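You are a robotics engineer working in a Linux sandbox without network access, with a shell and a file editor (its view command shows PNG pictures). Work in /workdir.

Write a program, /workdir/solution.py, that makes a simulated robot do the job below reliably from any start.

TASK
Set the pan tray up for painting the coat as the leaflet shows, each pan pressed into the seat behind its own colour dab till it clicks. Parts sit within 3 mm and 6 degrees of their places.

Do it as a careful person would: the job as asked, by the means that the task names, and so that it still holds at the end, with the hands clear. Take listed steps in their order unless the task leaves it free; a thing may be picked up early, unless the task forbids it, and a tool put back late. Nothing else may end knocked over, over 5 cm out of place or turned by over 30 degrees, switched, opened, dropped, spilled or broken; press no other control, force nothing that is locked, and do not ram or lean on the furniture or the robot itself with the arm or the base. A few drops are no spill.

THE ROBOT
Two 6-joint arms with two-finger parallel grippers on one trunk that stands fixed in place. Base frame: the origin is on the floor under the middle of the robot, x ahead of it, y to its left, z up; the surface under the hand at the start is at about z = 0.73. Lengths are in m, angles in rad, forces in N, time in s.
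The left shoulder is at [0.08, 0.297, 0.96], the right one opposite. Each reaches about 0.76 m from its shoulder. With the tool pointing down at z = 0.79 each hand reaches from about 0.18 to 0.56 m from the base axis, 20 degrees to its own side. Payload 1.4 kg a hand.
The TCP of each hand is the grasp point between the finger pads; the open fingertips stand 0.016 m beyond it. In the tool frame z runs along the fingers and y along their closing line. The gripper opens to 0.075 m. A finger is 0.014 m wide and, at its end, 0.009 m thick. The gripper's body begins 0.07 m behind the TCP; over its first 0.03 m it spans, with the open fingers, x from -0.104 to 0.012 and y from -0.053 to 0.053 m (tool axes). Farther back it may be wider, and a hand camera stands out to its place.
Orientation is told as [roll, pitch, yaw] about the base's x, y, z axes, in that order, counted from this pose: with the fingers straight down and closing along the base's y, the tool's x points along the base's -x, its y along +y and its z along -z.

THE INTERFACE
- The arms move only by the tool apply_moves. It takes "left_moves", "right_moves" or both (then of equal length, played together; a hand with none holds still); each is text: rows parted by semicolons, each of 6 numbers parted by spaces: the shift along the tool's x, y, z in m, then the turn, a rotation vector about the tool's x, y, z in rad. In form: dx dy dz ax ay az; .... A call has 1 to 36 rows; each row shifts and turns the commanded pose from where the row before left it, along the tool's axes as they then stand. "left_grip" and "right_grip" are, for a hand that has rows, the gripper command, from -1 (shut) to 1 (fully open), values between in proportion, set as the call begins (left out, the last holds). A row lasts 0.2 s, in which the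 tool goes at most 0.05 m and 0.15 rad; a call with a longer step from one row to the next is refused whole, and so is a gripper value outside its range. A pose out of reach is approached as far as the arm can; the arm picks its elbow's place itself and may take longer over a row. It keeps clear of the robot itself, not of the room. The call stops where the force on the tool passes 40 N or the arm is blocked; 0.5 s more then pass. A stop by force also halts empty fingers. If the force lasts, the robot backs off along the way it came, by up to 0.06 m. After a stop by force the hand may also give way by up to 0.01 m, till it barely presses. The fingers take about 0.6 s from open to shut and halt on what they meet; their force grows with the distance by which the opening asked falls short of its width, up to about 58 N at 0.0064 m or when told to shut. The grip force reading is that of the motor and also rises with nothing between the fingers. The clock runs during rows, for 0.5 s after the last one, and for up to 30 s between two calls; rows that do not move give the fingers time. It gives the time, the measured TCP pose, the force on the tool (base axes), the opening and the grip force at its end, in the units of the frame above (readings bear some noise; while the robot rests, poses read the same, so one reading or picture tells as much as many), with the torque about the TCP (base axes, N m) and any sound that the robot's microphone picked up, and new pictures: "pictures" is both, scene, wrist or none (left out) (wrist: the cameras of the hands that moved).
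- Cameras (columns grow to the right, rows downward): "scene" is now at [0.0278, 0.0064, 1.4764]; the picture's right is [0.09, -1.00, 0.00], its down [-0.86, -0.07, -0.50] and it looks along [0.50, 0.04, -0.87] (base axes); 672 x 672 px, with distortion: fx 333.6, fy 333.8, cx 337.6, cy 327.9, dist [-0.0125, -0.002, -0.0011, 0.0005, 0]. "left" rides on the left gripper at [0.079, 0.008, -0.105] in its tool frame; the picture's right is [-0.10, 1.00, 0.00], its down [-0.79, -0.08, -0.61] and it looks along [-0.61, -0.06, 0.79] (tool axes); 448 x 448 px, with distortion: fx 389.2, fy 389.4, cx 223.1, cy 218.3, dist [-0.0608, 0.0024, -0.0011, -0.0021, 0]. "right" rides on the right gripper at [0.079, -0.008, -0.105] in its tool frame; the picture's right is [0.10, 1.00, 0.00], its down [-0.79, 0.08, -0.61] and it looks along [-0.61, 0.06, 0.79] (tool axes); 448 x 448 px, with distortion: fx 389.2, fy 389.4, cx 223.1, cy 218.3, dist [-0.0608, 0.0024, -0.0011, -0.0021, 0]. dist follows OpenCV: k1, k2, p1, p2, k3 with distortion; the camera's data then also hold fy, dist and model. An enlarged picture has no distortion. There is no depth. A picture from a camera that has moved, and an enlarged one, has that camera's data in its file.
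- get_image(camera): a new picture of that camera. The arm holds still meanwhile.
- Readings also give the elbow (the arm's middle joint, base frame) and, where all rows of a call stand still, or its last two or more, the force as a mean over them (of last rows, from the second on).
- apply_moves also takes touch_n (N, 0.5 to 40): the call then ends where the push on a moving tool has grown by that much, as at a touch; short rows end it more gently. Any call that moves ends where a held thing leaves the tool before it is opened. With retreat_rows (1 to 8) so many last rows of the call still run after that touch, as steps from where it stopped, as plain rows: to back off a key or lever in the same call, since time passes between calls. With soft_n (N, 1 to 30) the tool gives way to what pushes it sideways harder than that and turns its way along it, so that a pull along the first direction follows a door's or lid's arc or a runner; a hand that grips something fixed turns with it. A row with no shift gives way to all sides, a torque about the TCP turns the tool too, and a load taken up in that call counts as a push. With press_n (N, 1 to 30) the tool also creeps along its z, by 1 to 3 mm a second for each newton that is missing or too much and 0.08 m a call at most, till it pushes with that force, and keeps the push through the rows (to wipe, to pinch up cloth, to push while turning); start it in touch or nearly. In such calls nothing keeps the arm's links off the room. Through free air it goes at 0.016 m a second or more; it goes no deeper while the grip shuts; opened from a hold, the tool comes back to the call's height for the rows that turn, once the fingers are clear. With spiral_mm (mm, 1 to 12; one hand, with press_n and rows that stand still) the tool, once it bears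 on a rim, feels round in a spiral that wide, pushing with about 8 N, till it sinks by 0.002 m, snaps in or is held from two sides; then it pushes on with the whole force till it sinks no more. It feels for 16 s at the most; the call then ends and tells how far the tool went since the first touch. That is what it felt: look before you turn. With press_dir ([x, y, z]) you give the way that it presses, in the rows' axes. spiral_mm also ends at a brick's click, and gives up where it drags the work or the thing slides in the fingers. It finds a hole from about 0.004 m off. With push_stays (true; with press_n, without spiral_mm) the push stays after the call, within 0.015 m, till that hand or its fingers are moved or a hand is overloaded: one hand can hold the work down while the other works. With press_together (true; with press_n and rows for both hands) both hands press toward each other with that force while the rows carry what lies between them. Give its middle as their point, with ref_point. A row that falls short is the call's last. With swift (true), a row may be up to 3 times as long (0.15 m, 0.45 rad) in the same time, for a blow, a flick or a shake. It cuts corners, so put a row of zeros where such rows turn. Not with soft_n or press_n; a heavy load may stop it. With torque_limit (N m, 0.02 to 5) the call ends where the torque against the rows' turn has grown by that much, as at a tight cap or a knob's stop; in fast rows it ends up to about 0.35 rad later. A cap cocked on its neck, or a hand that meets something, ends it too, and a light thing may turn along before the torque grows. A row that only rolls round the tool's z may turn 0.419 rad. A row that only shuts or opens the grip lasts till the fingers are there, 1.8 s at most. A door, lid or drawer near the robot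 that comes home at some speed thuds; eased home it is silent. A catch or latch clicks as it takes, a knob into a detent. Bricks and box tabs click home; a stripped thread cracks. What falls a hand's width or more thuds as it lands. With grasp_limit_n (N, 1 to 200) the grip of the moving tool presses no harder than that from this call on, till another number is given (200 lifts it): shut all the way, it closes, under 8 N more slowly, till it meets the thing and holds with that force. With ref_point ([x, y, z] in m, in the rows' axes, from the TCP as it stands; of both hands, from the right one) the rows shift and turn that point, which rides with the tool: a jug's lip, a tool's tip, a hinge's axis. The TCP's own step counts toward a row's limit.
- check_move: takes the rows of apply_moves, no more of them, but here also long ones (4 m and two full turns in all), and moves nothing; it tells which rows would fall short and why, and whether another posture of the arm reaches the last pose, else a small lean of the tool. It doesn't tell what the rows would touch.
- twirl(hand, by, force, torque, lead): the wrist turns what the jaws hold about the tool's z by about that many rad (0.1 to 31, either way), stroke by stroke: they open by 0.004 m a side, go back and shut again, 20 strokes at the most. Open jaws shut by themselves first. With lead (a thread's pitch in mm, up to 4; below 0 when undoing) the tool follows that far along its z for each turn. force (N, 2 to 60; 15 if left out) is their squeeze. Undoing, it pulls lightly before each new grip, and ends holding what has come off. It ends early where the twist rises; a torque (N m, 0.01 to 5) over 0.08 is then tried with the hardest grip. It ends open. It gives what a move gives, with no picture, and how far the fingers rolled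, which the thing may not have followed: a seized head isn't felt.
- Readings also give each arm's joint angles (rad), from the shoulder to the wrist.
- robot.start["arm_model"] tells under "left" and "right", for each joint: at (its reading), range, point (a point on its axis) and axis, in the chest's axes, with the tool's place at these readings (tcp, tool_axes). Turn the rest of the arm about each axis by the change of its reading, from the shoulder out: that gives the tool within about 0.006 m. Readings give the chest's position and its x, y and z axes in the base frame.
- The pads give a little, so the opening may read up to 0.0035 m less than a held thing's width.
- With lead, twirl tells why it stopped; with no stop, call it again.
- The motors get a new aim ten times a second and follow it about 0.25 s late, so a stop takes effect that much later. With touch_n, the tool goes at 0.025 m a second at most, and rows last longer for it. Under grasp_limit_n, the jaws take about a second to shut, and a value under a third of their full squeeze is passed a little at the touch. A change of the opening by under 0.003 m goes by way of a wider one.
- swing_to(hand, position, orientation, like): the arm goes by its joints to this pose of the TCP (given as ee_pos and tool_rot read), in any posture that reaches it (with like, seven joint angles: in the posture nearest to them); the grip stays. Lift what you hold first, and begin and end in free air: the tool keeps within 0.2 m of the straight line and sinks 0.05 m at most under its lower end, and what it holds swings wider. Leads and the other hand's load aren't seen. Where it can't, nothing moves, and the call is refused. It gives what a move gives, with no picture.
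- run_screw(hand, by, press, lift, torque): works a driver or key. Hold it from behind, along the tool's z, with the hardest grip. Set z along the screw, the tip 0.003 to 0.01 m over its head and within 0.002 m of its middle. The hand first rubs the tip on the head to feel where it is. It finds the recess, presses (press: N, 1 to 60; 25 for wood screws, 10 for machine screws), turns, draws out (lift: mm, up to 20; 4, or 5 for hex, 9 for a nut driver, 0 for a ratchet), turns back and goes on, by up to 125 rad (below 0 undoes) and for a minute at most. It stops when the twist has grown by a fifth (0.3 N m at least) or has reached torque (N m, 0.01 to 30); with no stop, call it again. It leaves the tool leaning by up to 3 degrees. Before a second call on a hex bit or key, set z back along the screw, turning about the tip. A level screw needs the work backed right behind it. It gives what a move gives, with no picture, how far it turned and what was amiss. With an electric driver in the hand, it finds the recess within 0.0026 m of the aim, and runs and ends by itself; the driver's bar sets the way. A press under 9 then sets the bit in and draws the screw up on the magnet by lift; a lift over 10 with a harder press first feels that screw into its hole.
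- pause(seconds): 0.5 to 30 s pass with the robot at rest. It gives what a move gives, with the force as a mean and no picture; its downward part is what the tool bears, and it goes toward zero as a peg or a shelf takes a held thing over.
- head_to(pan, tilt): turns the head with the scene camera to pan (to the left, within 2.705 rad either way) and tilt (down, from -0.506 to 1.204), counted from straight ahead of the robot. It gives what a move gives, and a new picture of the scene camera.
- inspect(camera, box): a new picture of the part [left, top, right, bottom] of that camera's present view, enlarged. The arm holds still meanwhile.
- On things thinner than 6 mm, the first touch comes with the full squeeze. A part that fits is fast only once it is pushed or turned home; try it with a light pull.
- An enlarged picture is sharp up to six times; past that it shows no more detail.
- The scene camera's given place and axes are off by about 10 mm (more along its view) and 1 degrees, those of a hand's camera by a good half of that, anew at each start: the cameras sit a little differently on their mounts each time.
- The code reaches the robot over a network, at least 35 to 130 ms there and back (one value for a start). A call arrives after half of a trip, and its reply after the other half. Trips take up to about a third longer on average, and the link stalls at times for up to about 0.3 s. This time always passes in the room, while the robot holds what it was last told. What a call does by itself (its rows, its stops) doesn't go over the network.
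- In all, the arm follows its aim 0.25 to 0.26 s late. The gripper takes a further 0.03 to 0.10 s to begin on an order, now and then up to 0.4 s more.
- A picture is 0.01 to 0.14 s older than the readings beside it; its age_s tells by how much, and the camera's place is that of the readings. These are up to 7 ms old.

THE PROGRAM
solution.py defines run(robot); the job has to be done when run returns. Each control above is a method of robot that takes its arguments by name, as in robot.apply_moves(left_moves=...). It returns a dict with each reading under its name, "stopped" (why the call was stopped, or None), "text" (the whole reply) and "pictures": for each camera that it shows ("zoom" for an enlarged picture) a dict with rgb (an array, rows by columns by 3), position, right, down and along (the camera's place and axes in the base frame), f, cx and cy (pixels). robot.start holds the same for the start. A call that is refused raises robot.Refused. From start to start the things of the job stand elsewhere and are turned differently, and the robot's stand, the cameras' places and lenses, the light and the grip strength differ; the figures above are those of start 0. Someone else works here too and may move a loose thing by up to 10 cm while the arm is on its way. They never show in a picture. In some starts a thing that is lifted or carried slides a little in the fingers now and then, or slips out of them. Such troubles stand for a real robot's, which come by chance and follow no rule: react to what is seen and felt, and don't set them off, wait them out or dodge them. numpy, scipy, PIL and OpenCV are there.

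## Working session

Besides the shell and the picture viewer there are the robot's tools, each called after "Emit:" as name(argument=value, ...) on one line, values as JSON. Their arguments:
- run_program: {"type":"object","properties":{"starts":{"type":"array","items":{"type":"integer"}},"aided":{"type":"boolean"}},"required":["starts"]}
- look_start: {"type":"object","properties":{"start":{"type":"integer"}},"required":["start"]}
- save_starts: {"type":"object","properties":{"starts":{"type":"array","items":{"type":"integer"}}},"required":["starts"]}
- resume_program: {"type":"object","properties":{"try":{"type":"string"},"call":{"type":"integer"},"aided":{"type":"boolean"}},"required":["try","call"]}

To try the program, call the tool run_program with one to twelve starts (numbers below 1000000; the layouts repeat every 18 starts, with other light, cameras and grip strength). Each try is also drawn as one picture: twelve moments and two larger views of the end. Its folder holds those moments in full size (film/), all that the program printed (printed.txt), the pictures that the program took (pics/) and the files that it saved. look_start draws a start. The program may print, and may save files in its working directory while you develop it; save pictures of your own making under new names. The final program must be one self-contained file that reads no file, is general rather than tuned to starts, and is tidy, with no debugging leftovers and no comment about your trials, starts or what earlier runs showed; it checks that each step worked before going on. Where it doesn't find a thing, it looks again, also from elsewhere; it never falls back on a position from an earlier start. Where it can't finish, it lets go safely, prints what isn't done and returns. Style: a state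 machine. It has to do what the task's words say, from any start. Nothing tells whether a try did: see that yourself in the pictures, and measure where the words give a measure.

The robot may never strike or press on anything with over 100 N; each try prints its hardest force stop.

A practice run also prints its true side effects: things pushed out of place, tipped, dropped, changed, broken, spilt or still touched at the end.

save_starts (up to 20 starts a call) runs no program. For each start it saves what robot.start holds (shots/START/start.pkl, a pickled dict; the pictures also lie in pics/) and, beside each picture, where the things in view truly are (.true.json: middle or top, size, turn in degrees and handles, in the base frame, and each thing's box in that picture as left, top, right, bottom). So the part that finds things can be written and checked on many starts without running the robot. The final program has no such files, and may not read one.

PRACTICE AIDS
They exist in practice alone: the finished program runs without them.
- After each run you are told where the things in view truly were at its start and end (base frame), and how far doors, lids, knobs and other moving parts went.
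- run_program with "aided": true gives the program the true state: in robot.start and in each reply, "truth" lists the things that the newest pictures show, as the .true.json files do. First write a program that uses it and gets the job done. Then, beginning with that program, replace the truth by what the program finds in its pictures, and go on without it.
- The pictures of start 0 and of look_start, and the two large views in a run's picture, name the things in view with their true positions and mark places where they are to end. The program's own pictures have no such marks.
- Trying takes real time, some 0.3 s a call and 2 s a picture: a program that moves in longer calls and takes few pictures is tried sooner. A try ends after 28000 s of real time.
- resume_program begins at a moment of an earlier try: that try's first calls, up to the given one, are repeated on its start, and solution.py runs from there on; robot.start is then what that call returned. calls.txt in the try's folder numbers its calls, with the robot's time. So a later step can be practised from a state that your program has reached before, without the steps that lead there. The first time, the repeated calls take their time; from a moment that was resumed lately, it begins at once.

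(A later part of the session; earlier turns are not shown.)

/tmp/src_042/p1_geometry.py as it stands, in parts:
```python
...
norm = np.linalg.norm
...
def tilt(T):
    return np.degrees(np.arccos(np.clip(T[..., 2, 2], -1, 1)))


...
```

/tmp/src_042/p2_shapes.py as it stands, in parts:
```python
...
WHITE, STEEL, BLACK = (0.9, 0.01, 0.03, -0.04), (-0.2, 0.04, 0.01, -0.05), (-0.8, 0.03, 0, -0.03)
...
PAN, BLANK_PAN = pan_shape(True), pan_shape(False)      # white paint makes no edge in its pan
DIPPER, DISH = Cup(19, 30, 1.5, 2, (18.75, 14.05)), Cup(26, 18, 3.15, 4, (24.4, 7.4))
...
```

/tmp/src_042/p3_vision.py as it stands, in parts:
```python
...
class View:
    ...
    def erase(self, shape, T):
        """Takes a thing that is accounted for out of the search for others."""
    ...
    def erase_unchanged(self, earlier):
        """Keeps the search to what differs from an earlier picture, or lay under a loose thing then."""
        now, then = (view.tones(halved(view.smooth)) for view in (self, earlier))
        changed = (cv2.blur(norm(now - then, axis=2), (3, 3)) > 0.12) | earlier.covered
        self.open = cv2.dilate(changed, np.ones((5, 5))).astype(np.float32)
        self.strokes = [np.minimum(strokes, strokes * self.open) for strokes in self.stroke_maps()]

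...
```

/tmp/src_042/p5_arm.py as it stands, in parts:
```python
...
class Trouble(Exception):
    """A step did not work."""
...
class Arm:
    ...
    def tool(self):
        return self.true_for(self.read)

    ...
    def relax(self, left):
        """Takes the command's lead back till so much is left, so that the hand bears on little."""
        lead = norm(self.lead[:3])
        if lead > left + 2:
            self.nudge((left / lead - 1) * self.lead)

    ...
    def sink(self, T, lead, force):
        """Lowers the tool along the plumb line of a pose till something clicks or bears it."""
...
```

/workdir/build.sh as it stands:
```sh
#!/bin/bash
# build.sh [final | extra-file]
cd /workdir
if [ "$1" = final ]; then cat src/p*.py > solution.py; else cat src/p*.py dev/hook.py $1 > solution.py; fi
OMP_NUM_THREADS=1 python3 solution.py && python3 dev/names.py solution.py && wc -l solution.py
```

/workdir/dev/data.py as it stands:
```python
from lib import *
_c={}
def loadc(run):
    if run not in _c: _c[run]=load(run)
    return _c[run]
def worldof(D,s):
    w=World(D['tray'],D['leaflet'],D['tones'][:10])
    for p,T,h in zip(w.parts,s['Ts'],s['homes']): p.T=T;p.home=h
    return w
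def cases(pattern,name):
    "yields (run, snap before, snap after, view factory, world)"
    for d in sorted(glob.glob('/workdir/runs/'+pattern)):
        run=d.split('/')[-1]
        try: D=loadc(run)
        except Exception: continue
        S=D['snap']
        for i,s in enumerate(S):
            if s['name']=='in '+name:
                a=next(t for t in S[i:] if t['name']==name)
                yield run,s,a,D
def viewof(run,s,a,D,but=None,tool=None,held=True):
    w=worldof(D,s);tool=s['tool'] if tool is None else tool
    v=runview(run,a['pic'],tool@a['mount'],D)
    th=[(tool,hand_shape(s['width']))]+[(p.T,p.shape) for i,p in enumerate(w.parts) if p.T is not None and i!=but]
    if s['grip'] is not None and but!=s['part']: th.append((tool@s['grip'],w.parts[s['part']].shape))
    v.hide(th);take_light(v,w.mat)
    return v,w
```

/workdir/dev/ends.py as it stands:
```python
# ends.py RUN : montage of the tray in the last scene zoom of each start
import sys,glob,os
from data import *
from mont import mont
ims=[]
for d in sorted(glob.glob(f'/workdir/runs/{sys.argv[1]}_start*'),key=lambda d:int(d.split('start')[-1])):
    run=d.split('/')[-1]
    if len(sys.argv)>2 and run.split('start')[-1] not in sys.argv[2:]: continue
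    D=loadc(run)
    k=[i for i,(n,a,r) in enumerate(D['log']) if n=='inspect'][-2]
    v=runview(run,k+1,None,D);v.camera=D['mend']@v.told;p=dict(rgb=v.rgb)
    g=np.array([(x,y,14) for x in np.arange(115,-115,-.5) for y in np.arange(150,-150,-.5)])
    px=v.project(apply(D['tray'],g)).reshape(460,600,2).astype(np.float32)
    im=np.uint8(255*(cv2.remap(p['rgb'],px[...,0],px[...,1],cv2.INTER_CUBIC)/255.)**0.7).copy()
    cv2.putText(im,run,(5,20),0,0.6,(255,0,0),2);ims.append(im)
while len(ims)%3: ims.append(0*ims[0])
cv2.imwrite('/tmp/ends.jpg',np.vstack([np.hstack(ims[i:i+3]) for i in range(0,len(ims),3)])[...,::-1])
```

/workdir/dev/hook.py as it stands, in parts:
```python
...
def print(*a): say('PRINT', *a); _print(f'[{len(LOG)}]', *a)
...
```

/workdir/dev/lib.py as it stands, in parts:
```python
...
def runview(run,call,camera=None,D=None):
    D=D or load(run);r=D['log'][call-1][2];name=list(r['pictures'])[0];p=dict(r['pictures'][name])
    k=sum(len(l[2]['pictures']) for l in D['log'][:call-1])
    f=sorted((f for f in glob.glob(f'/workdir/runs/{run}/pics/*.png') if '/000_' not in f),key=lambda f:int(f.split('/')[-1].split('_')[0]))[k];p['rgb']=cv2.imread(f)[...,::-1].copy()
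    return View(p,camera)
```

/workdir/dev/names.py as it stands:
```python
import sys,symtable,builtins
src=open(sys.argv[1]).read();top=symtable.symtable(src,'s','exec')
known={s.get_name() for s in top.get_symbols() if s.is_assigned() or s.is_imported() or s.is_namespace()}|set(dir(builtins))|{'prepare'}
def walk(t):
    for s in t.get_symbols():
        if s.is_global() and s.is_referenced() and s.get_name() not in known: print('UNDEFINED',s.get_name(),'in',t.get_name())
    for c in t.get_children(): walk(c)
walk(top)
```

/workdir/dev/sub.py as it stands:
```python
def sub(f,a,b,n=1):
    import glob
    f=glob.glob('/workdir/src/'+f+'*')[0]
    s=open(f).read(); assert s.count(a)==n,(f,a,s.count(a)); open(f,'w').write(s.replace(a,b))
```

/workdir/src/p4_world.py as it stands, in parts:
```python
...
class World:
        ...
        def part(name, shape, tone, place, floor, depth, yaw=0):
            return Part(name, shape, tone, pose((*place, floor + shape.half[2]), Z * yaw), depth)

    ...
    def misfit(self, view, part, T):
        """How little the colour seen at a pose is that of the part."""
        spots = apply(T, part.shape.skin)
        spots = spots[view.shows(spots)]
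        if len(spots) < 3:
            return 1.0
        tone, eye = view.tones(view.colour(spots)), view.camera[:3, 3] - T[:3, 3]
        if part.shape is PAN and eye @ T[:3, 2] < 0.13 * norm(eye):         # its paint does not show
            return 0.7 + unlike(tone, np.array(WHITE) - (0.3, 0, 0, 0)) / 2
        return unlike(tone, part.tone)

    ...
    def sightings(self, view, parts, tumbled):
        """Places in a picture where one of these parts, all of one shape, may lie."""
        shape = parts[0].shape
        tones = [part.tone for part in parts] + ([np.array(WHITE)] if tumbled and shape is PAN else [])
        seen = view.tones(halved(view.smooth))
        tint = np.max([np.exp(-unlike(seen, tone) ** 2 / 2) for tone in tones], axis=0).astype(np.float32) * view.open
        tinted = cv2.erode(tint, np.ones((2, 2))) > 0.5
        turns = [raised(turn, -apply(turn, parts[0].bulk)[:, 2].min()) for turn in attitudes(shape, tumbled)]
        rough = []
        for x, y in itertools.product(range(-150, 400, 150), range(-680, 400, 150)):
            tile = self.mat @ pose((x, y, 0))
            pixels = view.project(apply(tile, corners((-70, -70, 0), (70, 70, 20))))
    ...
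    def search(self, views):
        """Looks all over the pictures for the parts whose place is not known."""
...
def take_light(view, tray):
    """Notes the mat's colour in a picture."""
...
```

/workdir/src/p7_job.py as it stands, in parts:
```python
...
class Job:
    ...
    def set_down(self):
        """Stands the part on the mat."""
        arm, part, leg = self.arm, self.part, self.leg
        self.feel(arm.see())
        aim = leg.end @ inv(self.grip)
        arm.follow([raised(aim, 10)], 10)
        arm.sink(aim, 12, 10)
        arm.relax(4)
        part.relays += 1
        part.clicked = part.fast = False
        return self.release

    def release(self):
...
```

View /tmp/a.jpg

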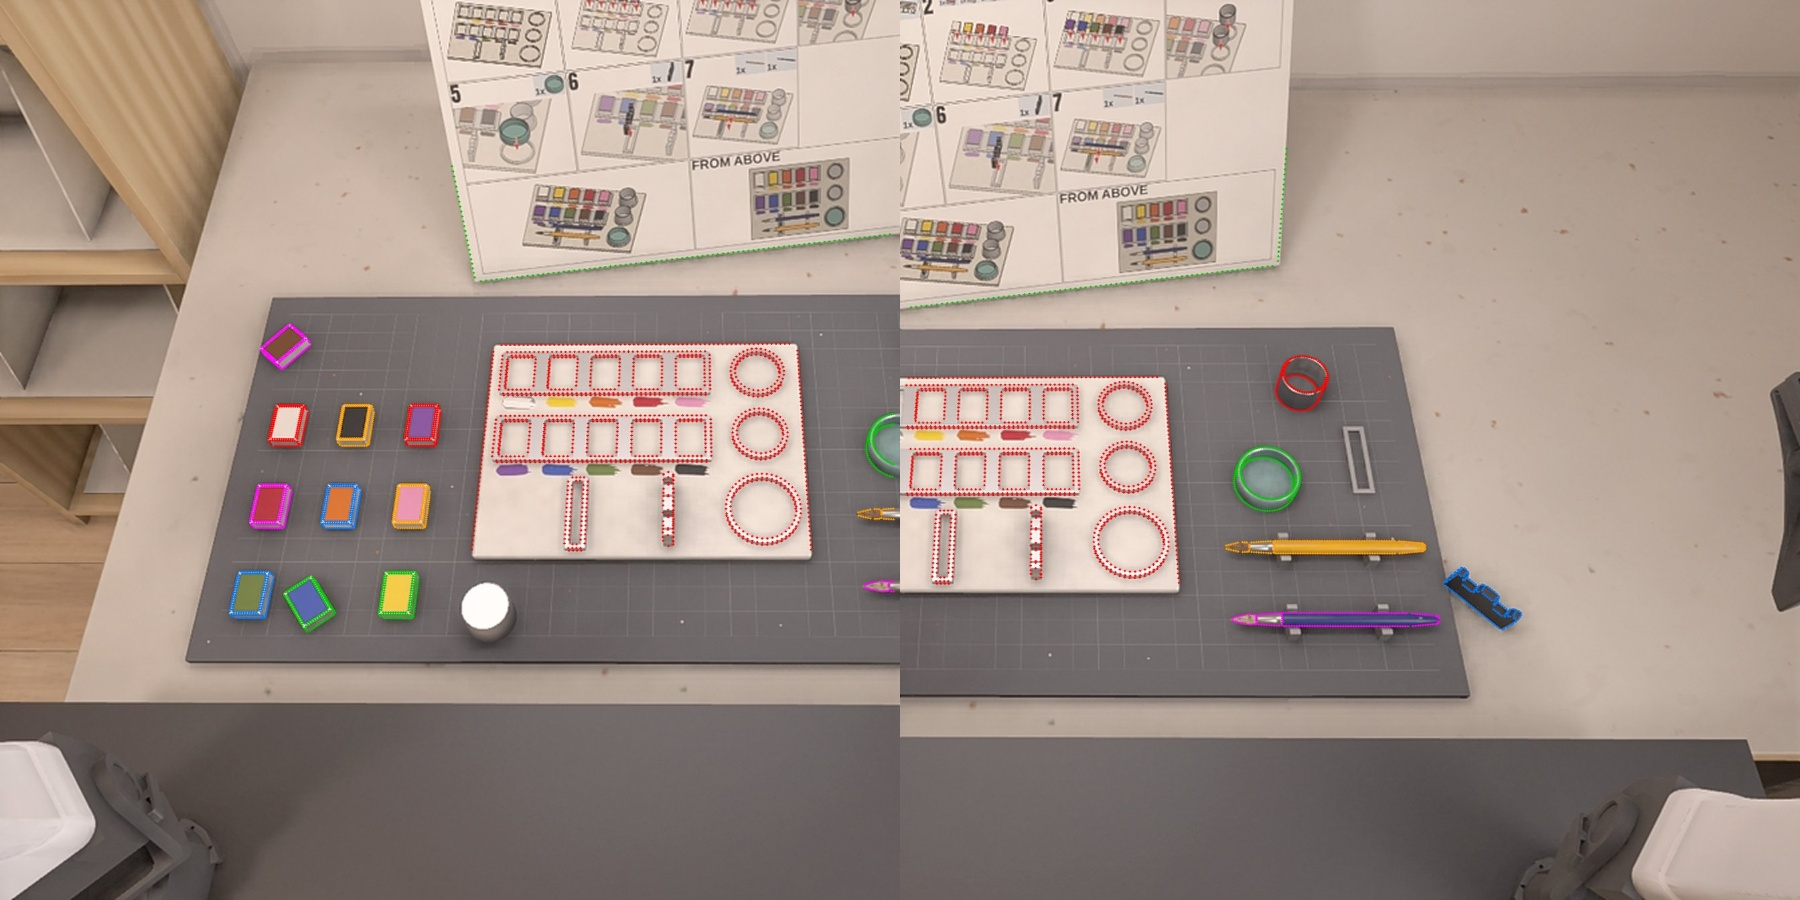

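```bash
cd /workdir/dev; python3 - <<'EOF'
from sub import sub
sub('p4','''        if len(spots) < 3:
            return 1.0
        tone, eye''','''        if len(spots) < 3 or part.shape is DIPPER and tilt(T) > 135:        # its bottom is a mirror
            return 1.0
        tone, eye''')
sub('p4','''([np.array(WHITE)] if tumbled and shape is PAN else [])''','''([np.array(WHITE)] if tumbled and shape in (PAN, DIPPER) else [])''')
sub('p7','''        arm.sink(aim, 12, 10)
        arm.relax(4)
        part.relays += 1
''','''        arm.sink(aim, 12, 10)
        if arm.tool[2, 3] > aim[2, 3] + 20:
            raise Trouble("the hand does not get it down to the mat")
        arm.relax(4)
        part.relays += 1
''')
EOF
cat > t87.py <<'EOF'
from data import *
# surveys in which a dipper was looked for anew
def zooms(run,D,call,w):
    vs=[]
    for c in (call-1,call):
        v=runview(run,c,None,D); v.camera=D['mend']@v.told; take_light(v,w.mat); vs.append(v)
    return vs
for pat in sys.argv[1:]:
  for run,s,a,D in cases(pat,'survey'):
    ch=[i for i in (10,11) if s['part']==i and s['grip'] is None and (s['Ts'][i] is None or a['Ts'][i] is None or norm(s['Ts'][i][:3,3]-a['Ts'][i][:3,3])>20)]
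    if not ch: continue
    w=worldof(D,a); i=ch[0]; w.parts[i].T=None; w.parts[i].tries=1
    vs=zooms(run,D,a['pic'],w)
    st=next(t for t in D['snap'] if t['name']=='start')
    w0=worldof(D,st); b=zooms(run,D,st['pic'],w0)
    for v in b:
        for p in w0.parts:
            if p.T is not None: v.erase(p.shape,p.T)
    for v,e in zip(vs,b): v.erase_unchanged(e)
    w.search(vs); T=w.parts[i].T; O=a['Ts'][i]
    f=lambda T: None if T is None else (T[:3,3].round(0).tolist(),round(tilt(T)))
    print(run,a['call'],i,'then',f(O),'now',f(T),flush=True)
EOF
(OMP_NUM_THREADS=1 python3 t87.py '042_*' '039_*' '040_*' > /tmp/o1 &  OMP_NUM_THREADS=1 python3 t87.py '036_*' '029_*' '028_*' '027_*' > /tmp/o2; wait); cat /tmp/o1 /tmp/o2
```

```text
042_start151 84 11 then None now ([267.0, 134.0, 753.0], 180)
042_start151 86 11 then None now ([267.0, 134.0, 753.0], 180)
042_start151 99 11 then ([486.0, -639.0, 745.0], 0) now ([486.0, -639.0, 745.0], 0)
042_start151 104 11 then ([286.0, -65.0, 757.0], 90) now ([267.0, 134.0, 753.0], 180)
042_start151 109 11 then ([287.0, 24.0, 757.0], 90) now ([267.0, 134.0, 753.0], 180)
042_start151 114 11 then None now ([267.0, 134.0, 753.0], 180)
042_start151 116 11 then None now ([267.0, 134.0, 753.0], 180)
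042_start151 123 11 then None now ([267.0, 134.0, 753.0], 180)
042_start152 49 10 then ([564.0, -205.0, 757.0], 90) now ([564.0, -205.0, 757.0], 90)
042_start159 49 10 then ([428.0, 109.0, 753.0], 0) now ([428.0, 109.0, 753.0], 0)
039_start149 346 10 then ([808.0, -238.0, 749.0], 90) now ([808.0, -238.0, 749.0], 90)
039_start159 377 10 then ([703.0, -412.0, 749.0], 90) now ([703.0, -412.0, 749.0], 90)
040_start113 46 10 then ([826.0, -187.0, 745.0], 0) now ([826.0, -187.0, 745.0], 0)
040_start5 44 10 then ([844.0, -250.0, 745.0], 0) now ([844.0, -250.0, 745.0], 0)
029_start128 303 10 then ([588.0, -81.0, 753.0], 0) now ([588.0, -81.0, 753.0], 0)
028_start115 328 11 then ([698.0, -162.0, 749.0], 90) now ([698.0, -162.0, 749.0], 90)
027_start101 379 10 then ([471.0, -72.0, 769.0], 0) now ([471.0, -72.0, 769.0], 0)
```

```bash
cd /workdir; ./build.sh dev/x12.py
```

```text
2060 solution.py
```

Emit:
run_program(starts=[151,152,134], aided=true)

```text
start 151: the program ran to its end; ended at 493 s after 196 calls; force stops 0; side effects: none; picture: runs/043_start151/film.png
truly, at the start (base frame, m): steel dipper middle [0.493, -0.221, 0.753], turned 47.0 degrees; mixing dish middle [0.399, -0.184, 0.747], turned 64.0 degrees; black brush rest middle [0.294, -0.34, 0.746], turned 141.0 degrees; blue sable brush middle [0.276, -0.222, 0.751], turned 180.0 degrees; yellow sable brush middle [0.336, -0.222, 0.751], turned 180.0 degrees; olive green pan middle [0.27, 0.335, 0.745], turned -90.0 degrees; ultramarine blue pan middle [0.263, 0.288, 0.745], turned 127.0 degrees; lemon yellow pan middle [0.27, 0.219, 0.745], turned -90.0 degrees; crimson red pan middle [0.345, 0.335, 0.745], turned -90.0 degrees; chestnut orange pan middle [0.345, 0.277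, 0.745], turned -90.0 degrees; rose pink pan middle [0.345, 0.219, 0.745], turned -90.0 degrees; white pan middle [0.42, 0.335, 0.745], turned -90.0 degrees; black pan middle [0.42, 0.277, 0.745], turned -90.0 degrees; violet pan middle [0.42, 0.219, 0.745], turned -90.0 degrees; umber brown pan middle [0.5, 0.353, 0.745], turned 51.0 degrees; pan tray middle [0.4, 0.03, 0.755], turned -90.0 degrees
truly, at the end (base frame, m): steel dipper middle [0.409, -0.068, 0.764], turned -137.0 degrees; steel dipper middle [0.492, -0.223, 0.753], turned 47.0 degrees; mixing dish middle [0.399, -0.184, 0.747], turned 64.0 degrees; black brush rest middle [0.294, -0.341, 0.746], turned 140.0 degrees; blue sable brush middle [0.276, -0.222, 0.751], turned 180.0 degrees; yellow sable brush middle [0.336, -0.222, 0.751], turned 180.0 degrees; olive green pan middle [0.27, 0.335, 0.745], turned -90.0 degrees; ultramarine blue pan middle [0.263, 0.288, 0.745], turned 127.0 degrees; lemon yellow pan middle [0.27, 0.219, 0.745], turned -90.0 degrees; crimson red pan middle [0.345, 0.335, 0.745], turned -90.0 degrees; chestnut orange pan middle [0.345, 0.277, 0.745], turned -90.0 degrees; rose pink pan middle [0.345, 0.219, 0.745], turned -90.0 degrees; white pan middle [0.42, 0.335, 0.745], turned -90.0 degrees; black pan middle [0.42, 0.277, 0.745], turned -90.0 degrees; violet pan middle [0.42, 0.219, 0.745], turned -90.0 degrees; umber brown pan middle [0.5, 0.353, 0.745], turned 51.0 degrees
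[12] pan 4 of the back row: no hand can get hold of it
[15] pan 4 of the back row: no hand can get hold of it
[17] pan 4 of the back row: no hand can get hold of it
[19] pan 4 of the back row: no hand can get hold of it
[74] front dipper: the fingers did not close on it
[103] front dipper: the hand does not get it down to the mat
laid front dipper 120
[196] Not done: pan 4 of the back row is not in its place.
real 847 cpu 240 calls 196 catches 0 pops 0

start 152: the program ran to its end; ended at 448 s after 163 calls; force stops 0; side effects: none; picture: runs/043_start152/film.png
truly, at the start (base frame, m): steel dipper middle [0.293, -0.107, 0.753], turned 134.0 degrees; mixing dish middle [0.276, -0.194, 0.747], turned -170.0 degrees; black brush rest middle [0.453, -0.267, 0.75], turned 48.0 degrees; blue sable brush middle [0.326, -0.272, 0.751], turned -180.0 degrees; yellow sable brush middle [0.386, -0.272, 0.751], turned -180.0 degrees; olive green pan middle [0.32, 0.285, 0.745], turned -90.0 degrees; ultramarine blue pan middle [0.34, 0.239, 0.745], turned -22.0 degrees; lemon yellow pan middle [0.32, 0.169, 0.745], turned -90.0 degrees; crimson red pan middle [0.395, 0.285, 0.745], turned -90.0 degrees; chestnut orange pan middle [0.395, 0.227, 0.745], turned -90.0 degrees; rose pink pan middle [0.395, 0.169, 0.745], turned -90.0 degrees; white pan middle [0.453, 0.285, 0.745], turned -120.0 degrees; black pan middle [0.47, 0.227, 0.745], turned -90.0 degrees; violet pan middle [0.457, 0.163, 0.745], turned -40.0 degrees; umber brown pan middle [0.545, 0.285, 0.745], turned -90.0 degrees; pan tray middle [0.45, -0.02, 0.755], turned -90.0 degrees
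truly, at the end (base frame, m): steel dipper middle [0.519, -0.118, 0.764], turned -10.0 degrees; steel dipper middle [0.293, -0.107, 0.753], turned 134.0 degrees; mixing dish middle [0.565, -0.344, 0.764], turned -31.0 degrees; black brush rest middle [0.453, -0.267, 0.75], turned 48.0 degrees; blue sable brush middle [0.325, -0.272, 0.751], turned 179.0 degrees; yellow sable brush middle [0.386, -0.272, 0.751], turned -180.0 degrees; olive green pan middle [0.32, 0.285, 0.745], turned -90.0 degrees; ultramarine blue pan middle [0.34, 0.239, 0.745], turned -22.0 degrees; lemon yellow pan middle [0.32, 0.169, 0.745], turned -90.0 degrees; crimson red pan middle [0.395, 0.285, 0.745], turned -90.0 degrees; chestnut orange pan middle [0.395, 0.227, 0.745], turned -90.0 degrees; rose pink pan middle [0.395, 0.169, 0.745], turned -90.0 degrees; white pan middle [0.453, 0.285, 0.745], turned -120.0 degrees; black pan middle [0.47, 0.227, 0.745], turned -90.0 degrees; violet pan middle [0.457, 0.163, 0.745], turned -40.0 degrees; umber brown pan middle [0.545, 0.285, 0.745], turned -90.0 degrees
[12] pan 1 of the back row: no hand can get hold of it
[15] pan 1 of the back row: no hand can get hold of it
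[17] pan 1 of the back row: no hand can get hold of it
[19] pan 1 of the back row: no hand can get hold of it
laid back dipper 45
[155] mixing dish: no hand can get hold of it
[157] mixing dish: no hand can get hold of it
[159] mixing dish: no hand can get hold of it
[161] mixing dish: no hand can get hold of it
[163] Not done: pan 1 of the back row is not in its place.
[163] Not done: mixing dish is not in its place.
real 795 cpu 248 calls 163 catches 0 pops 0

start 134: the program ran to its end; ended at 741 s after 303 calls; force stops 0; side effects: none; picture: runs/043_start134/film.png
truly, at the start (base frame, m): steel dipper middle [0.538, -0.38, 0.75], turned -131.0 degrees; steel dipper middle [0.293, -0.107, 0.753], turned 134.0 degrees; mixing dish middle [0.276, -0.194, 0.747], turned -170.0 degrees; black brush rest middle [0.453, -0.267, 0.75], turned 48.0 degrees; blue sable brush middle [0.326, -0.272, 0.751], turned -180.0 degrees; yellow sable brush middle [0.386, -0.272, 0.751], turned -180.0 degrees; olive green pan middle [0.32, 0.285, 0.745], turned -90.0 degrees; ultramarine blue pan middle [0.34, 0.239, 0.745], turned -22.0 degrees; lemon yellow pan middle [0.32, 0.169, 0.745], turned -90.0 degrees; crimson red pan middle [0.395, 0.285, 0.745], turned -90.0 degrees; chestnut orange pan middle [0.395, 0.227, 0.745], turned -90.0 degrees; rose pink pan middle [0.395, 0.169, 0.745], turned -90.0 degrees; white pan middle [0.453, 0.285, 0.745], turned -120.0 degrees; black pan middle [0.47, 0.227, 0.745], turned -90.0 degrees; violet pan middle [0.457, 0.163, 0.745], turned -40.0 degrees; umber brown pan middle [0.545, 0.285, 0.745], turned -90.0 degrees
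truly, at the end (base frame, m): steel dipper middle [0.519, -0.118, 0.764], turned 177.0 degrees; steel dipper middle [0.294, -0.107, 0.753], turned 135.0 degrees; mixing dish middle [0.295, 0.077, 0.764], turned 150.0 degrees; black brush rest middle [0.453, -0.267, 0.75], turned 48.0 degrees; blue sable brush middle [0.326, -0.272, 0.751], turned -180.0 degrees; yellow sable brush middle [0.386, -0.272, 0.751], turned -180.0 degrees; olive green pan middle [0.32, 0.285, 0.745], turned -90.0 degrees; ultramarine blue pan middle [0.34, 0.239, 0.745], turned -22.0 degrees; lemon yellow pan middle [0.321, 0.165, 0.745], turned -89.0 degrees; crimson red pan middle [0.395, 0.285, 0.745], turned -90.0 degrees; chestnut orange pan middle [0.395, 0.227, 0.745], turned -90.0 degrees; rose pink pan middle [0.396, 0.169, 0.745], turned -88.0 degrees; white pan middle [0.453, 0.285, 0.745], turned -120.0 degrees; black pan middle [0.47, 0.227, 0.745], turned -90.0 degrees; violet pan middle [0.457, 0.163, 0.745], turned -40.0 degrees; umber brown pan middle [0.545, 0.285, 0.745], turned -90.0 degrees
[12] pan 1 of the back row: no hand can get hold of it
[15] pan 1 of the back row: no hand can get hold of it
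[17] pan 1 of the back row: no hand can get hold of it
[19] pan 1 of the back row: no hand can get hold of it
laid back dipper 49
[87] back dipper: it does not sit in its seat
[230] mixing dish: the right hand does not get to its aim
[280] mixing dish: the left hand does not get to its aim
[294] mixing dish: the left hand does not get to its aim
[299] mixing dish: no hand can get hold of it
[301] mixing dish: no hand can get hold of it
[303] Not done: pan 1 of the back row is not in its place.
[303] Not done: mixing dish is not in its place.
real 1256 cpu 351 calls 303 catches 0 pops 0
```

```bash
cd /workdir; python3 dev/ends.py 043 151 152 134; ./build.sh
```

```text
2023 solution.py
```

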